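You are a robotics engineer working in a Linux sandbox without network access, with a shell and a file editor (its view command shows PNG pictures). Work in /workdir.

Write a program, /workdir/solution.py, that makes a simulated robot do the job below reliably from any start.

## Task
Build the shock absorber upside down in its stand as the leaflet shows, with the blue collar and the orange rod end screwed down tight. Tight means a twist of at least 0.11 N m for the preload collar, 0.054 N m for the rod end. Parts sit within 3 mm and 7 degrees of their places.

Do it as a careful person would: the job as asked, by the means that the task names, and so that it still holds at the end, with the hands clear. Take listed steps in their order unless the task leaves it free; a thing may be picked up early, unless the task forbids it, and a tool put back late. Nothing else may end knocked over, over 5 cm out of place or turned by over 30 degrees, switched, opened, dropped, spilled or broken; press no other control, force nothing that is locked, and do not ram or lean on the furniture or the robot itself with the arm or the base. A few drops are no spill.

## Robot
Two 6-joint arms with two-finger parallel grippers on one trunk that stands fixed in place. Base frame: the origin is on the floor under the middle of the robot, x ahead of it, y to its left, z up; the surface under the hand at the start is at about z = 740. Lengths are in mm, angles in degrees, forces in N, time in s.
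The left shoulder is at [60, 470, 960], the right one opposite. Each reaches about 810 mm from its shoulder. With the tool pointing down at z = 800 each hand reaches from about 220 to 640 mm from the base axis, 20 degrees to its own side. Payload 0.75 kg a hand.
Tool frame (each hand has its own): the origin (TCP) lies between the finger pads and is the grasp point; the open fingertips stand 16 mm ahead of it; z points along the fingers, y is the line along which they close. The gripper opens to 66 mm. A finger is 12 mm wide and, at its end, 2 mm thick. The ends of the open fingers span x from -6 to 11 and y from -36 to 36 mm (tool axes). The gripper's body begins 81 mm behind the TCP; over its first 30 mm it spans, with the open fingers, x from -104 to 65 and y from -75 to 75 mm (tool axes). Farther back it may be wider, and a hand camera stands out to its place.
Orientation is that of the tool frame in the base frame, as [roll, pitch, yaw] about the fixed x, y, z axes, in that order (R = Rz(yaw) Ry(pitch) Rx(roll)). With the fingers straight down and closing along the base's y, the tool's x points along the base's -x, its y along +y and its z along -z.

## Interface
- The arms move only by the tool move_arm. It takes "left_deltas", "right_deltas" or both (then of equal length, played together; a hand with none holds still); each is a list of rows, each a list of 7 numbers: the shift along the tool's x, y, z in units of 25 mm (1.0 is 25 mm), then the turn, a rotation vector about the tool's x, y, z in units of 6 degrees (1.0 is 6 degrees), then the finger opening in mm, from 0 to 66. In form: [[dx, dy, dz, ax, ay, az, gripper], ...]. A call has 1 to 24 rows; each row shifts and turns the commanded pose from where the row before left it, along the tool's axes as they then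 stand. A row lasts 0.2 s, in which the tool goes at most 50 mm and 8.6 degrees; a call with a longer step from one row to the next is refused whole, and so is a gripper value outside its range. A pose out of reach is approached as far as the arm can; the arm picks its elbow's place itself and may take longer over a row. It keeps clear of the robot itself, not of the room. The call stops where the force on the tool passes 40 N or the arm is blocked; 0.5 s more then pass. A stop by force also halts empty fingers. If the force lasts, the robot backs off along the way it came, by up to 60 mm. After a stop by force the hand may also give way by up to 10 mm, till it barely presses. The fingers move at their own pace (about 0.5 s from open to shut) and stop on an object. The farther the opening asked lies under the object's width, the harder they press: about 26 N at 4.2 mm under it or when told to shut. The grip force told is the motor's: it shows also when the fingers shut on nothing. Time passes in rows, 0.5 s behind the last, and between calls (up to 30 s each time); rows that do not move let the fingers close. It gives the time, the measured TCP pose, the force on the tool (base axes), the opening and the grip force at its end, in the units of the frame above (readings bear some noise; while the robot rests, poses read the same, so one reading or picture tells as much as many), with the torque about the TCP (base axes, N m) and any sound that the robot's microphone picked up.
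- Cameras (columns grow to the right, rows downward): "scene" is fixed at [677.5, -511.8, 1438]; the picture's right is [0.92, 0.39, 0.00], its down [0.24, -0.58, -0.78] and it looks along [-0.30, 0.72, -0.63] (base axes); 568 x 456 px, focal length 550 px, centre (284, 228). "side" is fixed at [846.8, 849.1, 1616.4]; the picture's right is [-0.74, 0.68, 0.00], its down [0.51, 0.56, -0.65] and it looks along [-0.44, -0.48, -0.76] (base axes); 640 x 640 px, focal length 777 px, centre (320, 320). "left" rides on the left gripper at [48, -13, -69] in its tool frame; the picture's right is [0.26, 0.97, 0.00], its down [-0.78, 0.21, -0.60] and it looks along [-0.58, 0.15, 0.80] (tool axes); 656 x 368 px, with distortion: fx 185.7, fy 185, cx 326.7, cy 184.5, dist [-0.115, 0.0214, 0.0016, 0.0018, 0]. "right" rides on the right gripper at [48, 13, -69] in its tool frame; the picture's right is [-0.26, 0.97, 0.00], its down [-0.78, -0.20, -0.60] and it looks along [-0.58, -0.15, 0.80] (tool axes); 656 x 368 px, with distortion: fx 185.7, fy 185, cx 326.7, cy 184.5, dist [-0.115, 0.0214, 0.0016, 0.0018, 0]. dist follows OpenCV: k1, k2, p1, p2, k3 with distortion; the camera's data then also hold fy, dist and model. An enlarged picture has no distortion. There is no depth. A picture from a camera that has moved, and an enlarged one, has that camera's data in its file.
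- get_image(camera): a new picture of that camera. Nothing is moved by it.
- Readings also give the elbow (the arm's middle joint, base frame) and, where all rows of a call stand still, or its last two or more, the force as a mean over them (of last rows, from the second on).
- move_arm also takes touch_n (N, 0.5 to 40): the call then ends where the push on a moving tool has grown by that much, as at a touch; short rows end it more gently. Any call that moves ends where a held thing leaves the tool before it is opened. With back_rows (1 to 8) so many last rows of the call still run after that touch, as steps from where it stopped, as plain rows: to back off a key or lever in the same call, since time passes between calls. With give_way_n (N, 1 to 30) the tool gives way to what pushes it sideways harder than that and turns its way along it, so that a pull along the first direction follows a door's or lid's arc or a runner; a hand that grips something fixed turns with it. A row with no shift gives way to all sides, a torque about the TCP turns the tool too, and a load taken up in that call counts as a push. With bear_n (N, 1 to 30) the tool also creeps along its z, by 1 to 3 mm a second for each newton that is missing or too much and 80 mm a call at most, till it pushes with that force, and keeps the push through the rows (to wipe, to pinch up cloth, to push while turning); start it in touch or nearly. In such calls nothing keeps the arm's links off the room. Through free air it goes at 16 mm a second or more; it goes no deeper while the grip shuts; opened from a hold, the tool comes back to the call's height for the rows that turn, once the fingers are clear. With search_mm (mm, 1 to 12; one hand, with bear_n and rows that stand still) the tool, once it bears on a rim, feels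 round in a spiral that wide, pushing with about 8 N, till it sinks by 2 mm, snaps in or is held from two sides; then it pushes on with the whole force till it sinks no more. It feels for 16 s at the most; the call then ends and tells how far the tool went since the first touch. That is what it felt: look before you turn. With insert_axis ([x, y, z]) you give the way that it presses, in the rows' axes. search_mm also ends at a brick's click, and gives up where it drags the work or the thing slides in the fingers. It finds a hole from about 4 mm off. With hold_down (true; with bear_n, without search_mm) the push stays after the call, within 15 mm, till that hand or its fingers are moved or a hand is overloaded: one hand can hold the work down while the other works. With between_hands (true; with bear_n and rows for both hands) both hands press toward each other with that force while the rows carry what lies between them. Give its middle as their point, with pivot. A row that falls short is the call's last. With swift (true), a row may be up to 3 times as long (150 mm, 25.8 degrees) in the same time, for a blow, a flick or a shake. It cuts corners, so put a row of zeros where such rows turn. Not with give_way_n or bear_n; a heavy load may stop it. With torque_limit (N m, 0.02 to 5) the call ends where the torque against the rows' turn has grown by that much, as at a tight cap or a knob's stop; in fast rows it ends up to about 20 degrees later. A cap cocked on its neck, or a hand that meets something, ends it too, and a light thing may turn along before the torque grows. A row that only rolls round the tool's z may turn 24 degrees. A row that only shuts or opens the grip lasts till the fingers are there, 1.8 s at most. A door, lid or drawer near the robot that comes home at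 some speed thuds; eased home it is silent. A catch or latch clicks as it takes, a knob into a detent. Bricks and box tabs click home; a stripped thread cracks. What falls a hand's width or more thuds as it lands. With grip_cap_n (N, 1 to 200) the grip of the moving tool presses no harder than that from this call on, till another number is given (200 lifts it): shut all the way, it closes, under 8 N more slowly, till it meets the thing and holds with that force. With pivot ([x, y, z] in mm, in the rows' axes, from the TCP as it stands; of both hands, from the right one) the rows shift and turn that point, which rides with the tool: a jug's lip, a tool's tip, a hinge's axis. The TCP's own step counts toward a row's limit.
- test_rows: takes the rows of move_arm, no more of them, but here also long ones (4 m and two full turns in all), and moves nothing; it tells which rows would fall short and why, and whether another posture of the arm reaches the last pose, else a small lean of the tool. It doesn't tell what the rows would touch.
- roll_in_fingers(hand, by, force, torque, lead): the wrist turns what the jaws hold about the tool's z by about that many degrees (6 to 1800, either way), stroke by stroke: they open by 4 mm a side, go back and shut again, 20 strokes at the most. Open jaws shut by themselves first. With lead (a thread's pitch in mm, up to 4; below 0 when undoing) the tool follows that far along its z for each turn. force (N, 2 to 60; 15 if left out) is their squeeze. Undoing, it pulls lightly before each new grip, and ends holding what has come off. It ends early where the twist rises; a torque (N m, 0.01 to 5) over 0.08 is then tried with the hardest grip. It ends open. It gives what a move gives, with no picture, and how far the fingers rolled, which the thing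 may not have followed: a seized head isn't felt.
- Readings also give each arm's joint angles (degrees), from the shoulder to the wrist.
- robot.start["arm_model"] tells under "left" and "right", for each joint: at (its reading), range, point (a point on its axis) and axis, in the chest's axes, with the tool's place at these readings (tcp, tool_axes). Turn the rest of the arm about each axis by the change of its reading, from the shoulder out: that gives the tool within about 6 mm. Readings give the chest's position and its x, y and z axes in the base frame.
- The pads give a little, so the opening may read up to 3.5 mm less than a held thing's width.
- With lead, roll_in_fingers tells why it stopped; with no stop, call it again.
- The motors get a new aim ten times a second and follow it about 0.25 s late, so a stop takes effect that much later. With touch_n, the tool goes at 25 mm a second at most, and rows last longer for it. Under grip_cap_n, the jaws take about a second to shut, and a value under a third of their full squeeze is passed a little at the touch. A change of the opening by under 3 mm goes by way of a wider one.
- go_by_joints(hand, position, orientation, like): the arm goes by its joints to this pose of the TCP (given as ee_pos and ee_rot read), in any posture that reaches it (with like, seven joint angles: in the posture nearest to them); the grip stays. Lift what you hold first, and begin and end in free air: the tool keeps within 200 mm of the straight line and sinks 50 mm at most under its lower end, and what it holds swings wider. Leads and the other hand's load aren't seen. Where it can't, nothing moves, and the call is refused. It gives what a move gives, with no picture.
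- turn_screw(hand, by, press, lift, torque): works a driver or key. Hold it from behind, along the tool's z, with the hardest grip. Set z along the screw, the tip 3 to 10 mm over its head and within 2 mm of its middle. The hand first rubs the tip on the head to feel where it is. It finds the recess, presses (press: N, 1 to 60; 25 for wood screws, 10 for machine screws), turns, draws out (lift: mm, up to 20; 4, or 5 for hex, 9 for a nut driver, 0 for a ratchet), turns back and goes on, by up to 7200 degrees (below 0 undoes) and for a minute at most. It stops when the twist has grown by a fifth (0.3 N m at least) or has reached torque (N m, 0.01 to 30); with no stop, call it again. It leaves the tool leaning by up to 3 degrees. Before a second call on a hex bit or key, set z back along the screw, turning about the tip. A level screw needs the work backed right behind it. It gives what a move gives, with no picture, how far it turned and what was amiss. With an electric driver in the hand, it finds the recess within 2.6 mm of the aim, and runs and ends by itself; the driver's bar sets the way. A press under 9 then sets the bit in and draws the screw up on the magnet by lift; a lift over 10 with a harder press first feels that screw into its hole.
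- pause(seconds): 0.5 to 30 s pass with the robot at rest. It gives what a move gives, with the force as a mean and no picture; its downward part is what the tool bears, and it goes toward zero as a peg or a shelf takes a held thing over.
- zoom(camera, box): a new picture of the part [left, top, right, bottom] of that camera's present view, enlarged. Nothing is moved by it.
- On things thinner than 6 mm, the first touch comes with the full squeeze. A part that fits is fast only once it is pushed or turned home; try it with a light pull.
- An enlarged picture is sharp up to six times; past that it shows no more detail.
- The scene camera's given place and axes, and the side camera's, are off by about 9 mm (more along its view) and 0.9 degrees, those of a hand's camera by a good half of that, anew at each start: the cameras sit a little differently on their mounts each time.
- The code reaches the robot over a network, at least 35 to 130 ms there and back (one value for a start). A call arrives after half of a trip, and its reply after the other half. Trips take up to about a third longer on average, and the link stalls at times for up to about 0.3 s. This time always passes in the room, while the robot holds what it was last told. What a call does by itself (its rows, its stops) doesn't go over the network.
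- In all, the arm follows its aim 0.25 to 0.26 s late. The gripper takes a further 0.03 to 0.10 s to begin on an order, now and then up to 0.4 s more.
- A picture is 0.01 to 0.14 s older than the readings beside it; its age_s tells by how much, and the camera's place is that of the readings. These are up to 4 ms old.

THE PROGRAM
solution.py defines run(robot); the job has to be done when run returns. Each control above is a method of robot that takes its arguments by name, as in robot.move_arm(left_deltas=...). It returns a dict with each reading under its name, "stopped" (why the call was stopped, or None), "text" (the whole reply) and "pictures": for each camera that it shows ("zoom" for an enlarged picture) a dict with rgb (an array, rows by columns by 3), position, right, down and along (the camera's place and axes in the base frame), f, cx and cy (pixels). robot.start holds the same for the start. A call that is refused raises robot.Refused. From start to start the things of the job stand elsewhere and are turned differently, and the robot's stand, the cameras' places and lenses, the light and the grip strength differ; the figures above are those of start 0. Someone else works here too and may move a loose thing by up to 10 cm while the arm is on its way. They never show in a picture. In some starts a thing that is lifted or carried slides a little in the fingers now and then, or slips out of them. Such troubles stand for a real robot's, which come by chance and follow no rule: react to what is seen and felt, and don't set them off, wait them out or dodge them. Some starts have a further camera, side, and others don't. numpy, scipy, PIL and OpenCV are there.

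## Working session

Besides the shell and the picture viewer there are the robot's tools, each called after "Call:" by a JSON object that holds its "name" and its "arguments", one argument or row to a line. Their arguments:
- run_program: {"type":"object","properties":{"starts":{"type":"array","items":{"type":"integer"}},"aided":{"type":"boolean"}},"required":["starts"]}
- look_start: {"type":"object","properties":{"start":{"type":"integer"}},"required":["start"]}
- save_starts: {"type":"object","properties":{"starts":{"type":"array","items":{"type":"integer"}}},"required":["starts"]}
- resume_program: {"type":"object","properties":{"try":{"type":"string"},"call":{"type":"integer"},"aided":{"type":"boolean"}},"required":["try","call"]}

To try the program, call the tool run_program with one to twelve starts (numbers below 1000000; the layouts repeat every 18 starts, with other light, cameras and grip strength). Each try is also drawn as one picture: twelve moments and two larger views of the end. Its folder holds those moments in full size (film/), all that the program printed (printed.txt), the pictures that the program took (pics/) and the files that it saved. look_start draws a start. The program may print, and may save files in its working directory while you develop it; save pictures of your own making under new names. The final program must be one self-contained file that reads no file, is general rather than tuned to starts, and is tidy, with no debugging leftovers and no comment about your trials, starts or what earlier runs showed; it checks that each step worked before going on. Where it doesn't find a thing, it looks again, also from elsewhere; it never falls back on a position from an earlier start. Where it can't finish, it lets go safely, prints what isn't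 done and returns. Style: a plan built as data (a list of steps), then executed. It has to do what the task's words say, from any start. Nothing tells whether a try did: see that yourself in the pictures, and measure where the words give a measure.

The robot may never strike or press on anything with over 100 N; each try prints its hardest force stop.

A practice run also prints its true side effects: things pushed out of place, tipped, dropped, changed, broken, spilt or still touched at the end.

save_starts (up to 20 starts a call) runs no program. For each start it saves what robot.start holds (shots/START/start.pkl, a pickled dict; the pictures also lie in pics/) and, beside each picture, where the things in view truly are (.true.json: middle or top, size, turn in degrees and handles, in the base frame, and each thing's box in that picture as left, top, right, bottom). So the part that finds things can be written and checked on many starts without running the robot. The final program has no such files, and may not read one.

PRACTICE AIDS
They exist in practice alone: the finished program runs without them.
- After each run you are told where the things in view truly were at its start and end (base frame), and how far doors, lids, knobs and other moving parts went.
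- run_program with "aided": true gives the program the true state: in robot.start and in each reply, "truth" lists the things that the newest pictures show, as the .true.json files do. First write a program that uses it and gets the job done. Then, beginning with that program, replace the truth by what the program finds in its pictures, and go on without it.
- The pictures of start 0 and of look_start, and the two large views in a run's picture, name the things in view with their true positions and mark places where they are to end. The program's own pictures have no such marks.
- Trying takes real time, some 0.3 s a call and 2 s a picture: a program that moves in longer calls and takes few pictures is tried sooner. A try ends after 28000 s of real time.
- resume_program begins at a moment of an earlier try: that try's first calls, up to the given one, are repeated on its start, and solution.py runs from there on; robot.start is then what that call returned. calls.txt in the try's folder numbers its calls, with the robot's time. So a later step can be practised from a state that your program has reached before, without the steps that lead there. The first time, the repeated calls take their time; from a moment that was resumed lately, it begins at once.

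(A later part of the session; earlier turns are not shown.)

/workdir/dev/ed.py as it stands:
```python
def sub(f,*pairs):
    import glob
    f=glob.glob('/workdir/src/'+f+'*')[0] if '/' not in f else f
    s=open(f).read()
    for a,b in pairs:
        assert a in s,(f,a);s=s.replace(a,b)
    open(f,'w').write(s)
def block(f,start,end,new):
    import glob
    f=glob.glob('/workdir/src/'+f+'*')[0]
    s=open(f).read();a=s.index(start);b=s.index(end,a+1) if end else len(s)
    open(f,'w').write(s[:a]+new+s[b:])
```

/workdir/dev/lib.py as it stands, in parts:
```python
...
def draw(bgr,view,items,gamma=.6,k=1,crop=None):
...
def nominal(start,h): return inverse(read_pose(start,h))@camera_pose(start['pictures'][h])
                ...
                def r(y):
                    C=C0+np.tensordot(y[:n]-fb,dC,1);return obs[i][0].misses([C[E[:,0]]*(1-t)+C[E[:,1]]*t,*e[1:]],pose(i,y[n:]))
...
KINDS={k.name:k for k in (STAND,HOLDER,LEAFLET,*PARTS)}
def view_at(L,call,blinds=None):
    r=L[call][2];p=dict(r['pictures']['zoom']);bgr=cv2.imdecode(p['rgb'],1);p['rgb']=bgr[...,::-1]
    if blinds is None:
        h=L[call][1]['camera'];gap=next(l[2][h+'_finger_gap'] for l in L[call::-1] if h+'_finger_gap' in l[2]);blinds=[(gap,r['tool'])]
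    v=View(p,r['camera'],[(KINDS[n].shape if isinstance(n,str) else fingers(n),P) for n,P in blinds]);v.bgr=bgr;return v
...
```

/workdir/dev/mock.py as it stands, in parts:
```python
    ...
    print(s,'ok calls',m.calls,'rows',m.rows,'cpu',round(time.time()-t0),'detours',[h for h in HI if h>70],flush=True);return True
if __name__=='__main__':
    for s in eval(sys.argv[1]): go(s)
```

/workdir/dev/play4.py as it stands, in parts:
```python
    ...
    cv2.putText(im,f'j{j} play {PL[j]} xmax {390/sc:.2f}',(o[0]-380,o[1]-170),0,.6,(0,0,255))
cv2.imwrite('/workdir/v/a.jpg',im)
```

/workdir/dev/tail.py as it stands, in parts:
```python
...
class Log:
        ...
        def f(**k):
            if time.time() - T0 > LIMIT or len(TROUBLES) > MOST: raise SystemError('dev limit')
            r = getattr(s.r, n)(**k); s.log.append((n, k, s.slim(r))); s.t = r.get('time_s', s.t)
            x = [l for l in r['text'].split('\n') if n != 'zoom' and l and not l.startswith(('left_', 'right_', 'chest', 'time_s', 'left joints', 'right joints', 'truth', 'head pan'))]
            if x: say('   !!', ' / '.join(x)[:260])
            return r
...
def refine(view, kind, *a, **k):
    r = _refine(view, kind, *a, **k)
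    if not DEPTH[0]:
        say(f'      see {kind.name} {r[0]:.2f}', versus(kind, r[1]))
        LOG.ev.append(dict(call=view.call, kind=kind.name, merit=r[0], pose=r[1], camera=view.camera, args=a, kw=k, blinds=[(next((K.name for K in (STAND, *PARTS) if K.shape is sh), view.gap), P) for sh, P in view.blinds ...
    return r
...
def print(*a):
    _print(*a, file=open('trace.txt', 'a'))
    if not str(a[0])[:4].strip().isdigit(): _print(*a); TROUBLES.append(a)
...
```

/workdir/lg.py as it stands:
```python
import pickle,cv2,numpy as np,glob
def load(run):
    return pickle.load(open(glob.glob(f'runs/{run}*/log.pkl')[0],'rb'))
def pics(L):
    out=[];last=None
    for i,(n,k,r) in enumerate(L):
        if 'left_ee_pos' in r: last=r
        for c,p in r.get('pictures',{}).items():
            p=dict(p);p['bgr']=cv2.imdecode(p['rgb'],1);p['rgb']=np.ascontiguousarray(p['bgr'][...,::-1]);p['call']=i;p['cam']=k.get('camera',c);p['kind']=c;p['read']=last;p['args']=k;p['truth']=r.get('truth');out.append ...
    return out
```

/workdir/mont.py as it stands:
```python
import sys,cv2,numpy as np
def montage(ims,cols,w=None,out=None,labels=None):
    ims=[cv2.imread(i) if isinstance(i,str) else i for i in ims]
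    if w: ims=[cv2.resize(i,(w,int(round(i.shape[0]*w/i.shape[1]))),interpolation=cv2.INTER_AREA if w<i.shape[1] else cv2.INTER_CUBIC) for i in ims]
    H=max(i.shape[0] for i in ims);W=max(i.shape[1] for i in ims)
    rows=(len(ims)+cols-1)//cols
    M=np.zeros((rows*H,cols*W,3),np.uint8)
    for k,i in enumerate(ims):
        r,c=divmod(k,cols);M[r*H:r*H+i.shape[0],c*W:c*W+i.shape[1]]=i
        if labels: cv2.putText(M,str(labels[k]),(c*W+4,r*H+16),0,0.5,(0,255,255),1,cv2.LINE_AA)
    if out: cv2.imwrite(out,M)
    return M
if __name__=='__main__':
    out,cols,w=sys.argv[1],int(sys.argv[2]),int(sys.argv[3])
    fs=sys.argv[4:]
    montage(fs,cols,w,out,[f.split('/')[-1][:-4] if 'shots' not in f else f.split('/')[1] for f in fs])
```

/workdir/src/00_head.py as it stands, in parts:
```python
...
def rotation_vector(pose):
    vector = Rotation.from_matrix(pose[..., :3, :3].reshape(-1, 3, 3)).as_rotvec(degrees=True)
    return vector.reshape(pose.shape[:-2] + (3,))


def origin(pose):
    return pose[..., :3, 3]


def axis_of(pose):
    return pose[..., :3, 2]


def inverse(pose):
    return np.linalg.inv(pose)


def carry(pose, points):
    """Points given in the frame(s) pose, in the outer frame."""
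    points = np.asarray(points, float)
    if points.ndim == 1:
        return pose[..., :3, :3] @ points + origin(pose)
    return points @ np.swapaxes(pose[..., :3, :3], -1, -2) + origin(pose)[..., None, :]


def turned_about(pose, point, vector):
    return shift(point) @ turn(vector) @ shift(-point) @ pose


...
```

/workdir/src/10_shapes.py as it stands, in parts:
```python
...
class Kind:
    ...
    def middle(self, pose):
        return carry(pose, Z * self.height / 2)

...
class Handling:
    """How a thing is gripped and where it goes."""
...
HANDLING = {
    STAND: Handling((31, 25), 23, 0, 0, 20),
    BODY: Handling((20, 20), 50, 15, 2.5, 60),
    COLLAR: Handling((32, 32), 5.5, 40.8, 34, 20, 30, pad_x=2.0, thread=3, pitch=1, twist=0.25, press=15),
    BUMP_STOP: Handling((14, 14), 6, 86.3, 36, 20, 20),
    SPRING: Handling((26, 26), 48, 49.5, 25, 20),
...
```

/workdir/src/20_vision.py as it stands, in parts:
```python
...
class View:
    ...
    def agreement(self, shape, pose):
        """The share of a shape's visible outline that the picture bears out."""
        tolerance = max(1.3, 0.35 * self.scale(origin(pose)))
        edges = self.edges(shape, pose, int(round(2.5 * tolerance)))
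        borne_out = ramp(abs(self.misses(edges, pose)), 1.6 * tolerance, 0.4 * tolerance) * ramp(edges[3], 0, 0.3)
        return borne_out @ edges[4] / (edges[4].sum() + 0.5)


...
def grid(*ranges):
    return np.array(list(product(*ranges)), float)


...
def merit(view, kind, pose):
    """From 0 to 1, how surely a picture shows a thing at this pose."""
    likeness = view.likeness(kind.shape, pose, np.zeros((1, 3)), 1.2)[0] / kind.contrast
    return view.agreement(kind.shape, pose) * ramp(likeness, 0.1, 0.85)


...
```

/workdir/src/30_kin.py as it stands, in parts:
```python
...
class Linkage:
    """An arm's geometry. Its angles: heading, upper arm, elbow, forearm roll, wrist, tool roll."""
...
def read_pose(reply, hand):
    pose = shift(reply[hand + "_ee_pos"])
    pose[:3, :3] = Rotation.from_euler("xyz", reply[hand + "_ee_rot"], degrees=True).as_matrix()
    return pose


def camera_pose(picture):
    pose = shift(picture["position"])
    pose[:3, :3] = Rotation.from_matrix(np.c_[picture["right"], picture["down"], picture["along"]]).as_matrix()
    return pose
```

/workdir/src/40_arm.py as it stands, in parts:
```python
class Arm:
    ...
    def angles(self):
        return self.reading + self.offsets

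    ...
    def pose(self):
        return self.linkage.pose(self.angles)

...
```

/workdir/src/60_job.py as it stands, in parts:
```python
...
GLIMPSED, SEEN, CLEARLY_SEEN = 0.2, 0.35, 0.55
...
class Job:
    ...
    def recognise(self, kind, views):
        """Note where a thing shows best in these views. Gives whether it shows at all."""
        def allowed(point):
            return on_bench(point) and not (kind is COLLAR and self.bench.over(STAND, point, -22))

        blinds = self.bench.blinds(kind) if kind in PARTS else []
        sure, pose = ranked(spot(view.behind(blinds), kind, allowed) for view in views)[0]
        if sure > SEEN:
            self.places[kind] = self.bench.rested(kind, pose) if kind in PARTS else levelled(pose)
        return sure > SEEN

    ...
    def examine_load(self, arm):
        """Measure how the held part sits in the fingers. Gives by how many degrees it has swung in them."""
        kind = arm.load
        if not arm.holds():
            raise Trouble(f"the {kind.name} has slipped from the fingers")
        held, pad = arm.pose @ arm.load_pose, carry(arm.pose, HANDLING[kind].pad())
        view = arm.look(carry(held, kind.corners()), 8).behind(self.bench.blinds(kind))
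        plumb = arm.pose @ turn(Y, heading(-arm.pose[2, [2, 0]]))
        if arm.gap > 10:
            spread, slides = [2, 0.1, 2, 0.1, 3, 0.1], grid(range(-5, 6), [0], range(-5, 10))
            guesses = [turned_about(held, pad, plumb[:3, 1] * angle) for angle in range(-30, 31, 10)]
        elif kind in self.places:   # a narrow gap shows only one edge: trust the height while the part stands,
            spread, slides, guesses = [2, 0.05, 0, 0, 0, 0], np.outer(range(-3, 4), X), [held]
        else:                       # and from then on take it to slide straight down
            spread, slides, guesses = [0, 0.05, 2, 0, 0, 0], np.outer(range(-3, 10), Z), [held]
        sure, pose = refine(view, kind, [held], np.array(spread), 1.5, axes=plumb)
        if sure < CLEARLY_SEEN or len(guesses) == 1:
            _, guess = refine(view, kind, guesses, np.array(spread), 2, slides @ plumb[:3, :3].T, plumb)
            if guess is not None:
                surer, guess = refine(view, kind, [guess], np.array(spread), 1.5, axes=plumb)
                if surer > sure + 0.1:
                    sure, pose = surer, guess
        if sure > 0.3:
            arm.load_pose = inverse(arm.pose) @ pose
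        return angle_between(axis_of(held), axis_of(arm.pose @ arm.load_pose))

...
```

```bash
cd /workdir/dev; export OMP_NUM_THREADS=1 OPENBLAS_NUM_THREADS=1; python - <<'E'
from ed import *
sub('10',("Handling((31, 25)","Handling((32, 26)"))
E
cat > ih_pack.py <<'E'
# pack all in-hand sequences: python ih_pack.py BATCH
from lib import *
S=[]
for d in sorted(glob.glob(f'/workdir/runs/{sys.argv[1]}_start*')):
    L=pickle.load(open(d+'/log.pkl','rb'));E=pickle.load(open(d+'/ev.pkl','rb'));seen=set();lastopen=None;last=-1
    for e in E:
        c=e['call']
        if 'axes' not in e['kw'] or c in seen: continue
        seen.add(c);h=L[c][1]['camera'];r=L[c][2]
        op=max(i for i in range(c) if L[i][0]=='move_arm' and h+'_deltas' in L[i][1] and L[i][1][h+'_deltas'][-1][-1]>0)
        mv=next(l[2] for l in L[c::-1] if l[0]=='move_arm' and h+'_deltas' in l[1])
        if op!=lastopen:
            lastopen=op;K=Linkage(L[0][2],h);off=K.angles(r['tool'])-(K.angles(camera_pose(r['pictures']['zoom'])@inverse(nominal(L[0][2],h))) if sys.argv[1]<'028' else mv['q'])
            S.append(dict(run=d.split('/')[-1],kind=e['kind'],first=inverse(K.pose(mv['q']+off))@e['args'][0][0],looks=[]))
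        t=next((t for t in r.get('truth',[]) if t['name']==e['kind']),None)
        S[-1]['looks'].append(dict(call=c,r={k:r[k] for k in ('pictures','camera','tool')},blinds=e['blinds'],gap=mv[h+'_finger_gap'],truth=t))
pickle.dump(S,open(f'ih_{sys.argv[1]}.pkl','wb'));print(len(S),sum(len(s['looks']) for s in S))
E
cat > ih.py <<'E'
# replay examine_load: python ih.py BATCH [kind] [all]
from lib import *
import lib
np.set_printoptions(precision=1)
class A: 
    def holds(s): return True
    def look(s,*a): return s.v
class B:
    def blinds(s,*a): return []
_r=refine;M=[]
def refine_(*a,**k): r=_r(*a,**k);M.append(r);return r
lib.refine=refine_
def replay(s):
    J=Job.__new__(Job);J.bench=B();k=KINDS[s['kind']];a=A();a.load=k;a.load_pose=s['first'];out=[]
    for i,l in enumerate(s['looks']):
        J.places={k:0} if i==0 else {};a.pose=l['r']['tool'];a.gap=l['gap'];a.v=view_at([(0,0,l['r'])],0,l['blinds']);M.clear();J.examine_load(a)
        m=merit(a.v,k,a.pose@a.load_pose);t=l['truth']
        out.append((l['call'],carry(a.load_pose,Z*HANDLING[k].hold),np.degrees(axis_of(a.load_pose)[0]),m,(k.middle(a.pose@a.load_pose)-t['centre'])@a.pose[:3,:3] if t else np.zeros(3),a.v,a.pose@a.load_pose))
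    return out
if __name__=='__main__':
  for s in pickle.load(open(f'ih_{sys.argv[1]}.pkl','rb')):
    if len(sys.argv)>2 and sys.argv[2] not in s['kind']: continue
    s['looks']=s['looks'][:8];o=replay(s);k=KINDS[s['kind']];f=carry(s['first'],Z*HANDLING[k].hold);P=np.array([f]+[x[1] for x in o])
    if len(sys.argv)>3 or np.ptp(P,axis=0).max()>1.8 or min(x[3] for x in o)<.4:
        print(s['run'][9:],s['kind'][-4:],f'({f[0]:.1f},{f[2]:.1f})',' '.join(f"{c}:({p[0]:.1f},{p[2]:.1f},{t:.0f}|{m:.2f}|e{e[2]:.0f})" for c,p,t,m,e,*_ in o),flush=True)
E
python ih_pack.py 025 & python ih_pack.py 027; wait; python ih.py 025 > /tmp/a.txt & python ih.py 027 > /tmp/b.txt; wait; cat /tmp/a.txt; echo; cat /tmp/b.txt
```

```text
100 346
82 411
72 llar (1.7,11.4) 151:(3.2,11.3,-1|0.66|e-2) 155:(3.1,11.4,-1|0.75|e-0) 159:(3.2,11.3,-1|0.68|e1) 179:(3.2,11.3,-1|0.21|e-1)
72  end (-0.2,11.1) 536:(0.8,11.1,0|0.49|e0) 542:(0.8,11.1,0|0.40|e2) 546:(0.8,11.1,0|0.38|e2)
73 llar (1.9,12.4) 143:(2.9,11.8,-0|0.77|e-1) 148:(2.9,11.9,-0|0.78|e-1) 151:(2.9,11.9,-0|0.77|e-1) 167:(2.9,11.9,-0|0.15|e-2)
74 llar (5.6,11.7) 156:(-1.6,11.9,20|0.58|e1) 160:(-1.0,11.6,26|0.69|e2)
74 llar (1.5,11.0) 191:(1.6,10.4,-1|0.77|e-0) 195:(1.6,10.5,-0|0.76|e-0) 203:(1.6,10.5,-1|0.72|e0) 220:(1.6,10.5,-1|0.11|e0)
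74 stop (3.9,11.5) 343:(-4.2,19.0,33|0.76|e8) 346:(-4.3,19.2,32|0.77|e7)
74  end (1.5,10.7) 573:(1.5,10.7,-0|0.14|e-1) 576:(1.5,14.0,-0|0.34|e2)
75 body (2.9,11.7) 97:(6.2,18.9,-19|0.83|e-3) 102:(7.1,22.2,-19|0.81|e-1) 110:(7.1,22.1,-19|0.78|e-2) 133:(7.2,21.9,-19|0.76|e-2)
75 llar (1.1,11.1) 163:(2.6,10.8,0|0.51|e-1) 166:(2.5,10.9,0|0.39|e-1)
75 llar (1.9,10.6) 194:(1.7,10.2,-0|0.60|e-2) 199:(1.7,10.2,-0|0.60|e-1) 204:(1.7,10.2,-0|0.60|e-1) 225:(1.7,10.2,-0|0.15|e-1)
76 llar (1.5,11.8) 179:(2.9,11.9,19|0.71|e-2) 185:(3.0,11.8,18|0.72|e-2) 191:(3.0,11.8,18|0.74|e-2) 213:(3.0,11.8,18|0.28|e-2)
76  end (-2.1,10.0) 480:(3.2,9.0,-10|0.80|e1) 483:(3.2,9.1,-10|0.83|e1)
77 llar (2.6,13.2) 185:(2.7,12.6,-11|0.52|e-0) 190:(2.6,12.6,-10|0.78|e-2) 198:(2.6,12.6,-10|0.79|e-1) 219:(2.6,12.6,-11|0.33|e-2)
80 body (1.9,11.1) 101:(2.0,12.5,-20|0.80|e-2) 105:(2.6,13.2,-19|0.82|e-1) 112:(2.6,13.2,-19|0.83|e-1) 135:(-2.1,13.3,-19|0.43|e0) 140:(2.9,14.5,-11|0.87|e-1) 182:(3.9,17.6,0|0.43|e4) 189:(2.1,13.1,-5|0.88|e-0) 205:(4.2,15.5,6|0.42|e2)
80 llar (2.1,11.2) 292:(1.7,11.0,-1|0.71|e0) 295:(1.7,11.0,-1|0.17|e1)
80 llar (2.3,12.2) 318:(3.0,12.1,-0|0.76|e-3) 323:(3.0,12.1,-0|0.74|e-1) 328:(3.0,12.1,-0|0.72|e-1) 352:(3.0,12.1,-0|0.11|e-0)
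80 seat (3.5,11.1) 666:(3.9,13.3,0|0.80|e-3) 671:(4.0,13.2,0|0.83|e-0) 678:(4.0,13.2,0|0.84|e-1) 691:(4.0,13.0,-1|0.81|e0)
80  end (1.0,10.7) 719:(1.0,10.7,0|0.06|e1) 721:(1.0,10.7,0|0.03|e0)
81 llar (1.2,11.4) 153:(4.3,6.8,4|0.34|e-5) 157:(4.0,7.2,4|0.37|e-4)
81 llar (1.5,12.3) 196:(3.1,11.1,-7|0.62|e-1) 201:(3.2,11.1,-7|0.69|e-2) 207:(3.2,11.0,-7|0.68|e-2) 227:(3.2,11.0,-7|0.27|e-2)
81 stop (2.4,12.6) 324:(2.6,8.7,-18|0.89|e-2) 328:(2.6,8.8,-18|0.91|e-1) 333:(2.6,8.6,-18|0.92|e-2) 352:(2.6,8.9,-19|0.66|e-1)
81  end (-1.2,10.2) 565:(-1.2,10.2,-10|0.09|e0) 567:(-1.2,10.2,-10|0.06|e2)
81  end (-0.9,9.5) 597:(0.2,9.5,-0|0.41|e-1) 602:(0.3,9.1,-0|0.73|e-0) 619:(0.0,10.2,-0|0.67|e2) 622:(0.0,10.2,-0|0.28|e2) 624:(0.0,10.2,-0|0.28|e1)
83 body (5.7,12.1) 119:(-1.9,18.7,28|0.34|e6) 123:(-2.1,18.8,29|0.41|e3) 128:(-2.0,18.5,29|0.43|e4) 143:(-2.0,18.5,29|0.00|e4)
83 llar (1.8,11.1) 201:(1.6,10.5,-0|0.58|e-1) 206:(1.7,10.5,-0|0.75|e-0) 211:(1.7,10.5,-0|0.73|e-1) 228:(1.7,10.5,-0|0.08|e-1)
83 ring (5.2,12.3) 403:(-0.8,12.7,-46|0.58|e-1) 407:(-1.6,12.9,-46|0.65|e-3)
85 body (2.0,12.4) 139:(2.0,12.4,20|0.00|e-2) 142:(2.0,12.4,20|0.02|e-2) 145:(5.7,10.9,19|0.31|e-4) 167:(4.6,12.1,19|0.60|e-2)
85 llar (1.9,10.9) 239:(1.9,11.0,10|0.69|e-3) 244:(2.0,11.0,10|0.73|e-1) 248:(1.9,10.9,9|0.71|e-1) 269:(1.9,10.9,9|0.27|e-2)
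85  end (-0.1,10.4) 592:(0.4,10.4,-0|0.40|e-0) 594:(0.4,10.4,-0|0.34|e0)
86 llar (2.9,12.2) 216:(2.8,12.0,-0|0.77|e-2) 221:(2.9,12.0,-0|0.77|e-2) 231:(2.9,12.0,-0|0.78|e-1) 244:(2.9,12.0,-0|0.18|e-1)
86  end (0.2,9.9) 637:(-2.6,12.3,-12|0.75|e4) 640:(-2.5,12.2,-12|0.79|e2)
86  end (-0.2,11.0) 667:(-0.2,11.0,0|0.34|e0) 672:(-0.2,11.0,0|0.34|e2) 678:(-0.2,10.9,0|0.36|e2)

104 body (3.2,10.9) 127:(1.1,10.7,10|0.80|e-2) 132:(1.1,10.7,10|0.84|e-2) 135:(1.1,10.7,10|0.88|e-0) 141:(1.2,10.6,10|0.88|e-1) 144:(1.2,10.7,10|0.86|e-0) 151:(1.2,10.7,10|0.88|e-1) 154:(1.1,10.8,10|0.92|e-1) 162:(1.1,10.8,10|0.89|e0)
104  end (0.6,11.3) 814:(-1.8,10.8,10|0.68|e1) 816:(-1.7,10.6,10|0.75|e1) 819:(-1.7,10.6,10|0.60|e-1)
73 stop (3.9,12.5) 441:(3.4,11.4,-5|0.92|e-0) 443:(3.3,11.5,-5|0.95|e0) 446:(3.4,11.3,-5|0.95|e1) 454:(3.3,11.5,-5|0.92|e1) 464:(4.2,10.2,-7|0.92|e-0)
73 ring (2.4,11.4) 531:(2.8,11.9,-10|0.80|e-1) 533:(2.8,11.9,-10|0.79|e0) 536:(2.7,11.9,-10|0.83|e0) 543:(2.6,13.4,-11|0.58|e-0) 559:(2.4,13.1,-12|0.61|e-1)
79 stop (4.9,15.7) 308:(4.5,13.3,19|0.84|e2) 310:(4.5,13.4,19|0.90|e1)
81  end (1.2,11.6) 653:(0.9,11.6,-0|0.34|e1) 655:(0.9,11.5,-0|0.41|e0) 658:(0.9,11.4,-0|0.78|e0) 668:(0.9,11.9,-0|0.78|e1) 676:(0.9,11.8,-0|0.84|e1)
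82 llar (2.0,11.7) 145:(2.9,11.5,7|0.67|e-1) 147:(2.8,11.6,7|0.76|e-1) 149:(2.9,13.6,7|0.77|e1) 156:(2.9,13.6,7|0.75|e1) 176:(4.8,11.2,-2|0.43|e-2)
82 stop (3.0,11.6) 301:(6.0,6.3,10|0.60|e-3) 303:(6.1,6.2,10|0.57|e-2) 306:(6.1,5.9,10|0.55|e1)
84 seat (2.2,12.1) 449:(1.9,11.9,-18|0.75|e-0) 451:(1.9,12.0,-18|0.83|e0) 454:(2.4,14.7,-17|0.79|e0) 461:(2.5,14.6,-17|0.75|e0) 466:(2.0,15.7,-15|0.69|e2)
85 stop (3.1,11.3) 342:(2.2,10.0,15|0.54|e1) 344:(2.2,10.0,15|0.20|e3) 348:(2.4,9.5,15|0.53|e3) 354:(1.8,10.5,15|0.47|e5) 358:(1.7,10.6,15|0.48|e4) 361:(1.7,10.7,14|0.47|e5) 371:(1.9,10.2,12|0.54|e4) 374:(1.6,10.5,11|0.52|e4)
87 body (1.8,12.3) 105:(4.2,12.9,28|0.86|e-3) 110:(4.1,13.0,28|0.81|e-4) 113:(4.1,13.0,28|0.90|e-2) 117:(4.1,13.0,28|0.89|e-2) 127:(4.1,13.0,28|0.00|e-2)
87 stop (2.7,11.2) 313:(2.8,9.5,-14|0.78|e-1) 315:(2.8,9.6,-14|0.92|e1) 318:(2.8,9.5,-14|0.91|e1) 325:(2.8,9.5,-14|0.92|e0) 343:(3.2,9.2,-15|0.85|e-0)
87  end (0.6,11.0) 497:(-0.4,11.1,-0|0.37|e2) 499:(-0.4,11.0,-0|0.51|e1) 502:(-0.4,11.0,-0|0.47|e2) 507:(-0.4,11.0,-0|0.47|e2) 519:(-0.4,9.8,-0|0.51|e0) 522:(-0.4,9.8,-0|0.46|e0) 534:(-0.4,9.8,-0|0.48|e0) 546:(-0.4,9.8,-0|0.52|e0)
88 llar (2.2,11.8) 166:(3.9,11.3,-1|0.80|e-1) 168:(3.9,11.3,-1|0.74|e-0) 171:(3.9,11.3,-1|0.22|e1)
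88  end (1.4,12.3) 583:(3.2,12.3,-0|0.70|e1) 585:(3.2,12.3,-0|0.69|e0) 587:(3.2,12.3,-0|0.73|e2)
88  end (1.0,12.3) 630:(1.1,12.3,-0|0.37|e1) 632:(1.1,12.2,-0|0.51|e1) 635:(1.1,12.2,-0|0.73|e1) 643:(1.1,12.2,-0|0.66|e2) 656:(1.1,12.2,-0|0.76|e2)
89 llar (2.3,12.9) 177:(2.4,12.1,-5|0.76|e-0) 179:(2.5,12.1,-5|0.76|e-0) 183:(2.5,12.1,-5|0.78|e1) 190:(2.5,12.1,-5|0.79|e1) 214:(2.2,11.0,-0|0.46|e-1)
89 ring (2.7,11.2) 455:(2.9,11.5,-0|0.81|e1) 457:(3.0,11.4,-0|0.82|e1) 459:(3.3,15.0,-0|0.60|e-2) 466:(2.9,17.4,-0|0.76|e1) 485:(2.7,17.2,1|0.73|e1)
89  end (0.0,11.6) 559:(-0.1,12.0,0|0.76|e1) 561:(-0.1,12.0,-0|0.83|e2) 564:(-0.6,14.2,-1|0.79|e2) 570:(-0.5,14.0,-1|0.74|e2) 576:(-0.7,14.4,-1|0.78|e3)
```

```bash
cd /workdir; awk '$1>=130 && $1<=235' runs/027_start104/trace.txt | grep -v "travel\|see stand" | cut -c1-250 | head -48; awk '$1==136' runs/027_start104/trace.txt
```

```text
 132       see shock body 0.06 [ 409.9 -110.8  842.6] y-93.0 t0.8 | err [3.9 4.2 0.6] y-94 t0
 132       see shock body 0.22 [ 409.7 -115.7  833.9] y-92.9 t10.4 | err [ 3.7 -0.7 -8.1] y-94 t0
 132       see shock body 0.20 [ 409.7 -115.8  834.2] y-92.9 t10.3 | err [ 3.7 -0.8 -7.8] y-94 t0
 132       in hand [ 1.3  1.  11.3] axis [10.8 -0.2] gap 18.8
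 132   insert shock body
 135       see shock body 0.88 [338.5  31.8 853.4] y98.4 t1.1 | err [3.5 5.8 1.4] y98 t1
 135       in hand [ 1.1 -0.1 10.7] axis [10.3 -0.2] gap 18.8
 140       lower to 776.6 True (2.2,-2.1,6.3|1) (0.5,-0.6,5.9|-0) (-0.4,0.6,0.3|2)
 141       see shock body 0.38 [336.2  51.9 832.8] y98.3 t0.2 | err [ 2.2  3.9 -0.2] y98 t0
 141       see shock body 0.50 [336.3  51.6 826. ] y98.3 t0.5 | err [ 2.3  3.6 -7. ] y98 t0
 141       see shock body 0.51 [336.4  51.6 826.1] y98.3 t0.7 | err [ 2.4  3.6 -6.9] y98 t0
 141       in hand [-1.9 -1.6 19.1] axis [ 9.4 -0.4] gap 18.8
 144       see shock body 0.39 [339.5  30.3 847.2] y98.4 t0.4 | err [ 1.5  2.3 -8.8] y98 t1
 144       see shock body 0.39 [339.3  30.7 842.7] y98.4 t0.7 | err [  1.3   2.7 -13.3] y98 t1
 144       see shock body 0.40 [339.2  30.4 842.4] y98.4 t0.6 | err [  1.2   2.4 -13.6] y98 t1
 144       in hand [-3.3 -3.2 19.9] axis [ 8.9 -0.3] gap 18.8
 150       lower to 776.4 True (0.4,-1.1,11.3|-1) (-0.4,-0.4,5.8|2) (-2.9,1.7,-2.6|0) (-0.3,-0.1,-3.3|-0)
 151       see shock body 0.05 [337.3  52.4 830.2] y106.2 t0.2 | err [ 0.3  0.4 -8.8] y105 t1
 151       see shock body 0.36 [337.2  52.1 820.7] y106.2 t0.1 | err [  0.2   0.1 -18.3] y105 t1
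 151       see shock body 0.37 [337.2  52.1 820.7] y106.2 t0.1 | err [  0.2   0.1 -18.3] y105 t1
 151       in hand [-6.2 -4.5 29.7] axis [ 9.  -0.3] gap 18.8
 154       see shock body 0.06 [340.7  29.6 845.6] y98.2 t0.3 | err [ -1.3  -1.4 -20.4] y97 t1
 154       see shock body 0.19 [340.4  30.5 838.2] y98.2 t1.1 | err [ -1.6  -0.5 -27.8] y97 t1
 154       see shock body 0.19 [340.4  30.5 838.2] y98.2 t1.2 | err [ -1.6  -0.5 -27.8] y97 t1
 154       in hand [-6.2 -4.5 29.7] axis [ 9.  -0.3] gap 18.8
 161       lower to 776.5 True (0.0,-2.0,12.0|1) (0.3,-1.0,11.7|-1) (-0.9,0.1,6.7|3) (-1.3,0.1,2.3|2) (0.3,-0.3,-0.1|2)
 162       see shock body 0.11 [337.3  52.7 833.9] y89.9 t1.3 | err [ -1.7  -0.3 -19.1] y89 t1
 162       see shock body 0.20 [337.2  53.3 823.3] y89.9 t0.2 | err [ -1.8   0.3 -29.7] y89 t1
 162       see shock body 0.20 [337.2  53.3 823.3] y89.9 t0.3 | err [ -1.8   0.3 -29.7] y89 t1
 162       in hand [-6.2 -4.5 29.7] axis [ 9.  -0.3] gap 18.8
 169       lower to 767.5 True (-1.3,1.4,6.3|1) (-1.2,1.4,5.3|0) (-0.4,0.7,5.2|-0) (1.0,-0.0,5.1|0) (1.4,-0.3,4.8|1) (-1.8,1.5,-1.5|1) (-0.4,-0.4,-3.9|1)
 171       lower to 762.5 True (-2.8,0.9,-3.4|2) (-0.2,0.5,-6.4|0)
 171       lower to 757.0 True 
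 172       see shock body 0.10 [336.4  51.7 812.5] y90.0 t1.8 | err [ -1.6  -0.3 -19.5] y89 t1
 172       see shock body 0.20 [336.3  52.6 803.7] y90.0 t0.3 | err [ -1.7   0.6 -28.3] y89 t1
 172       see shock body 0.21 [336.4  52.6 803.7] y90.0 t0.4 | err [ -1.6   0.6 -28.3] y89 t1
 172       in hand [-6.2 -4.5 29.7] axis [ 9.  -0.3] gap 18.8
 172     leave shock body rel 0.0 z 832.0 stand -83.0
 183       see shock body 0.93 [336.6  50.9 812.4] y98.0 t0.1 | err [ 4.6  3.9 -0.6] y97 t0
 183 STEP put the preload collar on  t=362 real=768 cpu=84
 183     grasp preload collar 11.8 right direct=False lean 5 q [ 53. -53. 108.   4.  39.  30.]
 189       see preload collar 0.79 [ 257.  -193.8  744.2] y75.4 t4.7 | err [6.  1.2 0.2] y-1 t0
 189     grasp preload collar 11.8 right direct=False lean 5 q [ 53. -52. 108.   3.  39.  23.]
 192       see preload collar 0.00 none
 193     recognise preload collar False [ 257.  -193.8  744.5] y162.0 t0.0 | err [  9.  -73.8   0.5] y3 t0
 201       see preload collar 0.17 [336.2  51.1 786.7] y98.0 t0.2 | err [ 88.2 171.1  42.7] y3 t0
 204       see preload collar 0.18 [336.1  50.4 787.8] y98.0 t0.1 | err [ 88.1 170.4  43.8] y3 t0
 207       see preload collar 0.02 [336.8  52.8 795.7] y98.0 t0.3 | err [ 88.8 172.8  51.7] y3 t0
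 136       see stand 0.99 [336.7  52.6 756.6] y98.1 t0.0 | err [3.7 5.6 1.6] y-83 t0
```

```bash
cd /workdir/dev; export OMP_NUM_THREADS=1 OPENBLAS_NUM_THREADS=1; cat > bias.py <<'E'
from lib import *
for d in sorted(glob.glob('/workdir/runs/027_start*'))[:7]:
    L=pickle.load(open(d+'/log.pkl','rb'))
    for h in ('left','right'):
        M=nominal(L[0][2],h);P=[];C=[];last=None
        for n,k,r in L:
            if n=='move_arm' and h+'_deltas' in k: last=read_pose(r,h)
            elif n=='zoom' and k['camera']==h and last is not None: P.append(last);C.append(camera_pose(r['pictures']['zoom']));last=None
        P,C=np.array(P),np.array(C);e=origin(C@inverse(M))-origin(P)
        A=np.concatenate([np.tile(np.eye(3),(len(P),1,1)),P[:,:3,:3]],2).reshape(-1,6);x=np.linalg.lstsq(np.vstack([A,.3*np.eye(6)]),np.r_[e.ravel(),np.zeros(6)],rcond=None)[0]
        print(d[-8:],h,len(P),'base mean',e.mean(0),'sd',e.std(0),'fit',x,'res',(e-(A@x).reshape(-1,3)).std(0),'rot sd',rotation_vector(inverse(P)@C@inverse(M)).std(0))
E
python bias.py
```

```text
start104 left 130 base mean [0.27 0.08 0.03] sd [0.17 0.18 0.14] fit [ 0.3   0.15  0.43  0.01 -0.12  0.4 ] res [0.16 0.17 0.14] rot sd [0.05 0.04 0.07]
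start104 right 53 base mean [ 0.62 -0.25  0.19] sd [0.89 0.94 0.39] fit [ 1.46 -0.27  0.8   1.5   0.15  0.75] res [0.16 0.16 0.17] rot sd [0.04 0.04 0.03]
_start73 left 123 base mean [-0.2  -0.01 -0.01] sd [0.23 0.25 0.16] fit [-0.29  0.03  0.27 -0.25  0.01  0.31] res [0.16 0.15 0.15] rot sd [0.03 0.04 0.06]
_start73 right 27 base mean [ 0.13  0.55 -0.02] sd [0.38 0.56 0.38] fit [-0.75  0.67  0.58 -0.86 -0.75  0.63] res [0.17 0.15 0.13] rot sd [0.03 0.03 0.03]
_start78 left 81 base mean [ 0.24  0.06 -0.05] sd [0.31 0.22 0.23] fit [ 0.11 -0.28  0.15  0.01  0.46  0.2 ] res [0.19 0.19 0.23] rot sd [0.05 0.07 0.05]
_start78 right 22 base mean [-0.52  0.05 -0.12] sd [0.37 0.4  0.11] fit [-0.1  -1.15  0.45  0.06  1.35  0.59] res [0.17 0.18 0.11] rot sd [0.03 0.04 0.03]
_start79 left 116 base mean [ 0.05  0.2  -0.26] sd [0.29 0.25 0.17] fit [ 0.22  0.17  0.2   0.33 -0.12  0.46] res [0.16 0.17 0.17] rot sd [0.07 0.06 0.07]
_start79 right 14 base mean [ 0.62 -0.46 -0.04] sd [0.42 0.25 0.15] fit [ 1.19  0.25  0.07  0.83 -0.57  0.01] res [0.14 0.14 0.14] rot sd [0.04 0.04 0.03]
_start81 left 123 base mean [-0.02 -0.36 -0.29] sd [0.24 0.26 0.15] fit [-0.16 -0.29  0.08 -0.28  0.03  0.4 ] res [0.15 0.14 0.15] rot sd [0.05 0.04 0.07]
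_start81 right 31 base mean [-0.67  0.32 -0.12] sd [0.64 0.36 0.21] fit [-1.05 -0.43  0.6  -0.91  0.48  0.81] res [0.23 0.16 0.14] rot sd [0.04 0.03 0.03]
_start82 left 45 base mean [-0.1  -0.11  0.26] sd [0.45 0.54 0.26] fit [-0.38  0.17  0.14 -0.76 -0.18 -0.09] res [0.15 0.15 0.26] rot sd [0.04 0.04 0.05]
_start82 right 16 base mean [ 0.5   0.88 -0.03] sd [0.52 0.84 0.14] fit [-0.65  1.44  0.77 -0.65 -1.35  0.95] res [0.15 0.15 0.12] rot sd [0.04 0.04 0.03]
_start84 left 115 base mean [-0.07  0.19  0.17] sd [0.23 0.25 0.16] fit [ 0.05  0.33  0.29  0.   -0.31  0.12] res [0.17 0.16 0.16] rot sd [0.05 0.07 0.07]
_start84 right 13 base mean [ 0.34 -0.14  0.13] sd [0.57 0.26 0.17] fit [ 0.86  0.93  0.33  0.92 -0.98  0.09] res [0.14 0.14 0.12] rot sd [0.02 0.05 0.02]
```

```bash
cd /workdir/dev; export OMP_NUM_THREADS=1 OPENBLAS_NUM_THREADS=1; python - <<'E'
from ed import *
sub('10',("Handling((20, 20), 50, 15, 2.5, 60)","Handling((20, 20), 50, 15, 5, 60)"))
block('60',"        if arm.gap > 10:\n            spread, slides","        if sure > 0.3:\n            arm.load_pose",'''        guesses, needed = [held], SEEN
        if arm.gap > 10:
            spread, slides, needed = [2, 0.1, 2, 0.1, 3, 0.1], grid(range(-5, 6), [0], range(-5, 10)), CLEARLY_SEEN
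            guesses = [turned_about(held, pad, plumb[:3, 1] * angle) for angle in range(-30, 31, 10)]
        elif kind in self.places:   # a narrow gap shows only one edge: trust the height while the part stands,
            spread, slides = [2, 0.05, 0, 0, 0, 0], np.outer(range(-3, 4), X)
        else:                       # and from then on take it to slide straight down
            spread, slides = [0, 0.05, 2, 0, 0, 0], np.outer(range(-3, 10), Z)
        sure, pose = refine(view, kind, [held], np.array(spread), 1.5, axes=plumb)
        if sure < 0.7:
            _, guess = refine(view, kind, guesses, np.array(spread), 2, slides @ plumb[:3, :3].T, plumb)
            if guess is not None:
                surer, guess = refine(view, kind, [guess], np.array(spread), 1.5, axes=plumb)
                if surer > max(sure + 0.1, needed):
                    sure, pose = surer, guess
''')
sub('60',("        if sure > 0.3:\n            arm.load_pose","        if sure > SEEN:\n            arm.load_pose"))
E
python ih.py 025 > /tmp/a.txt & python ih.py 027 > /tmp/b.txt; wait; grep -v llar /tmp/a.txt; echo; grep -v llar /tmp/b.txt
```

```text
72  end (-0.2,11.1) 536:(0.8,11.1,0|0.49|e0) 542:(0.8,11.1,0|0.40|e2) 546:(0.8,11.1,0|0.38|e2)
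74 stop (3.9,11.5) 343:(-4.2,19.0,33|0.76|e8) 346:(-4.3,19.2,32|0.77|e7)
74  end (1.5,10.7) 573:(1.5,10.7,-0|0.14|e-1) 576:(1.5,10.7,-0|0.07|e-1)
75 body (2.9,11.7) 97:(6.2,18.9,-19|0.83|e-3) 102:(7.1,22.2,-19|0.81|e-1) 110:(7.1,22.1,-19|0.78|e-2) 133:(7.2,21.9,-19|0.76|e-2)
76  end (-2.1,10.0) 480:(3.2,9.0,-10|0.80|e1) 483:(3.2,9.1,-10|0.83|e1)
80 body (1.9,11.1) 101:(2.0,12.5,-20|0.80|e-2) 105:(2.6,13.2,-19|0.82|e-1) 112:(2.6,13.2,-19|0.83|e-1) 135:(2.6,13.2,-19|0.03|e0) 140:(2.9,14.5,-11|0.87|e-1) 182:(2.9,14.5,-11|0.06|e1) 189:(2.9,14.5,-11|0.06|e1) 205:(0.8,14.4,-1|0.63|e1)
80 seat (3.0,12.1) 636:(0.6,13.1,-1|0.72|e1) 639:(0.6,13.1,-1|0.74|e1)
80 seat (3.5,11.1) 666:(3.9,13.3,0|0.80|e-3) 671:(4.0,13.2,0|0.83|e-0) 678:(4.0,13.2,0|0.84|e-1) 691:(4.0,13.0,-1|0.81|e0)
80  end (1.0,10.7) 719:(1.0,10.7,0|0.06|e1) 721:(1.0,10.7,0|0.03|e0)
81 stop (2.4,12.6) 324:(2.6,8.7,-18|0.89|e-2) 328:(2.6,8.8,-18|0.91|e-1) 333:(2.6,8.6,-18|0.92|e-2) 352:(2.6,8.9,-19|0.66|e-1)
81  end (-1.2,10.2) 565:(-1.2,10.2,-10|0.09|e0) 567:(-1.2,10.2,-10|0.06|e2)
81  end (-0.9,9.5) 597:(0.2,9.5,-0|0.41|e-1) 602:(0.3,9.1,-0|0.73|e-0) 619:(0.0,10.2,-0|0.67|e2) 622:(0.0,10.2,-0|0.28|e2) 624:(0.0,10.2,-0|0.28|e1)
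83 body (5.7,12.1) 119:(5.7,12.1,29|0.00|e-1) 123:(5.7,12.1,29|0.00|e-3) 128:(5.7,12.1,29|0.00|e-3) 143:(5.7,12.1,29|0.00|e-3)
83 ring (5.2,12.3) 403:(-0.8,12.7,-46|0.58|e-1) 407:(-1.6,12.9,-46|0.65|e-3)
85 body (2.0,12.4) 139:(2.0,12.4,20|0.00|e-2) 142:(2.0,12.4,20|0.02|e-2) 145:(2.0,12.4,20|0.00|e-2) 167:(2.0,12.4,20|0.00|e-1)
85  end (-0.1,10.4) 592:(0.4,10.4,-0|0.40|e-0) 594:(0.4,10.4,-0|0.34|e0)
86  end (0.2,9.9) 637:(-2.6,12.3,-12|0.75|e4) 640:(-2.5,12.2,-12|0.79|e2)
86  end (-0.2,11.0) 667:(-0.2,11.0,0|0.35|e0) 672:(-0.2,10.9,0|0.35|e2) 678:(-0.2,10.9,0|0.36|e2)

104 body (3.2,10.9) 127:(1.1,10.7,10|0.80|e-2) 132:(1.1,10.7,10|0.84|e-2) 135:(1.1,10.7,10|0.88|e-0) 141:(1.2,10.6,10|0.88|e-1) 144:(1.2,10.7,10|0.86|e-0) 151:(1.2,10.7,10|0.88|e-1) 154:(1.1,10.8,10|0.92|e-1) 162:(1.1,10.8,10|0.89|e0)
104  end (0.6,11.3) 814:(-1.8,10.8,10|0.68|e1) 816:(-1.7,10.6,10|0.75|e1) 819:(-1.7,10.6,10|0.60|e-1)
73 stop (3.9,12.5) 441:(3.4,11.4,-5|0.92|e-0) 443:(3.3,11.5,-5|0.95|e0) 446:(3.4,11.3,-5|0.95|e1) 454:(3.3,11.5,-5|0.92|e1) 464:(4.2,10.2,-7|0.92|e-0)
73 ring (2.4,11.4) 531:(2.8,11.9,-10|0.80|e-1) 533:(2.8,11.9,-10|0.79|e0) 536:(2.7,11.9,-10|0.83|e0) 543:(3.2,14.1,-10|0.84|e1) 559:(3.3,13.9,-10|0.84|e-0)
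79 stop (4.9,15.7) 308:(4.5,13.3,19|0.84|e2) 310:(4.5,13.4,19|0.90|e1)
81  end (1.2,11.6) 653:(1.2,11.6,-0|0.23|e1) 655:(1.2,11.0,-0|0.41|e-0) 658:(1.2,10.9,-0|0.81|e-0) 668:(1.2,11.0,-0|0.84|e0) 676:(1.2,11.0,-0|0.86|e0)
82 stop (3.0,11.6) 301:(6.0,6.3,10|0.60|e-3) 303:(6.1,6.2,10|0.57|e-2) 306:(6.1,5.9,10|0.55|e1)
84 seat (2.2,12.1) 449:(1.9,11.9,-18|0.75|e-0) 451:(1.9,12.0,-18|0.83|e0) 454:(2.4,14.7,-17|0.79|e0) 461:(2.5,14.6,-17|0.75|e0) 466:(2.0,15.7,-15|0.69|e2)
85 stop (3.1,11.3) 342:(3.1,11.3,-15|0.08|e3) 344:(3.1,11.3,-15|0.00|e5) 348:(3.1,11.3,-15|0.05|e5) 354:(3.1,11.3,-15|0.07|e5) 358:(3.1,11.3,-15|0.06|e5) 361:(3.1,11.3,-15|0.05|e5) 371:(3.1,11.3,-15|0.09|e5) 374:(3.1,11.3,-15|0.06|e5)
87 body (1.8,12.3) 105:(4.2,12.9,28|0.86|e-3) 110:(4.1,13.0,28|0.81|e-4) 113:(4.1,13.0,28|0.90|e-2) 117:(4.1,13.0,28|0.89|e-2) 127:(4.1,13.0,28|0.00|e-2)
87 stop (2.7,11.2) 313:(2.8,9.5,-14|0.78|e-1) 315:(2.8,9.6,-14|0.92|e1) 318:(2.8,9.5,-14|0.91|e1) 325:(2.8,9.5,-14|0.92|e0) 343:(3.2,9.2,-15|0.85|e-0)
87  end (0.6,11.0) 497:(-0.4,11.1,-0|0.37|e2) 499:(-0.4,11.0,-0|0.51|e1) 502:(-0.4,11.0,-0|0.47|e2) 507:(-0.4,11.0,-0|0.47|e2) 519:(-0.4,9.8,-0|0.51|e0) 522:(-0.4,9.8,-0|0.46|e0) 534:(-0.4,9.8,-0|0.48|e0) 546:(-0.4,9.8,-0|0.52|e0)
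88  end (1.4,12.3) 583:(3.2,12.3,-0|0.70|e1) 585:(3.2,12.3,-0|0.69|e0) 587:(3.2,12.3,-0|0.73|e2)
88  end (1.0,12.3) 630:(1.1,12.3,-0|0.37|e1) 632:(1.1,12.2,-0|0.51|e1) 635:(1.1,12.2,-0|0.73|e1) 643:(1.1,12.2,-0|0.66|e2) 656:(1.1,12.2,-0|0.76|e2)
89 ring (2.7,11.2) 455:(2.9,11.5,-0|0.81|e1) 457:(3.0,11.4,-0|0.82|e1) 459:(3.3,15.0,-0|0.60|e-2) 466:(2.9,17.4,-0|0.76|e1) 485:(2.7,17.2,1|0.73|e1)
89  end (0.0,11.6) 559:(-0.1,12.0,0|0.76|e1) 561:(-0.1,12.0,-0|0.83|e2) 564:(-0.6,14.2,-1|0.79|e2) 570:(-0.5,14.0,-1|0.74|e2) 576:(-0.7,14.4,-1|0.78|e3)
```

```bash
cd /workdir/dev; export OMP_NUM_THREADS=1 OPENBLAS_NUM_THREADS=1; cat > ihv.py <<'E'
from ih import *
ims=[];lab=[]
want=eval(sys.argv[2])
for s in pickle.load(open(f'ih_{sys.argv[1]}.pkl','rb')):
    cs=want.get(int(s['run'][9:]),())
    if any(l['call'] in cs for l in s['looks']):
        k=KINDS[s['kind']];s['looks']=[l for l in s['looks'] if l['call']<=max(cs)]
        for c,p,t,m,e,v,P in replay(s):
            if c in cs: ims.append(draw(v.bgr,v,[(k.shape,P)],.7,crop=(carry(P,Z*HANDLING[k].hold),min(40,1.3*np.hypot(k.radius,k.height/2)+5),400)));lab.append(f"{s['run'][9:]}:{c} {m:.2f} a{v.agreement(k.shape,P):.2f}")
montage(ims,4,400,'/workdir/v/a.jpg',lab)
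E
python ihv.py 025 "{83:(119,123,128,143),85:(139,142,145,167),74:(573,576),80:(135,719)}"
```

```text
(no output)
```

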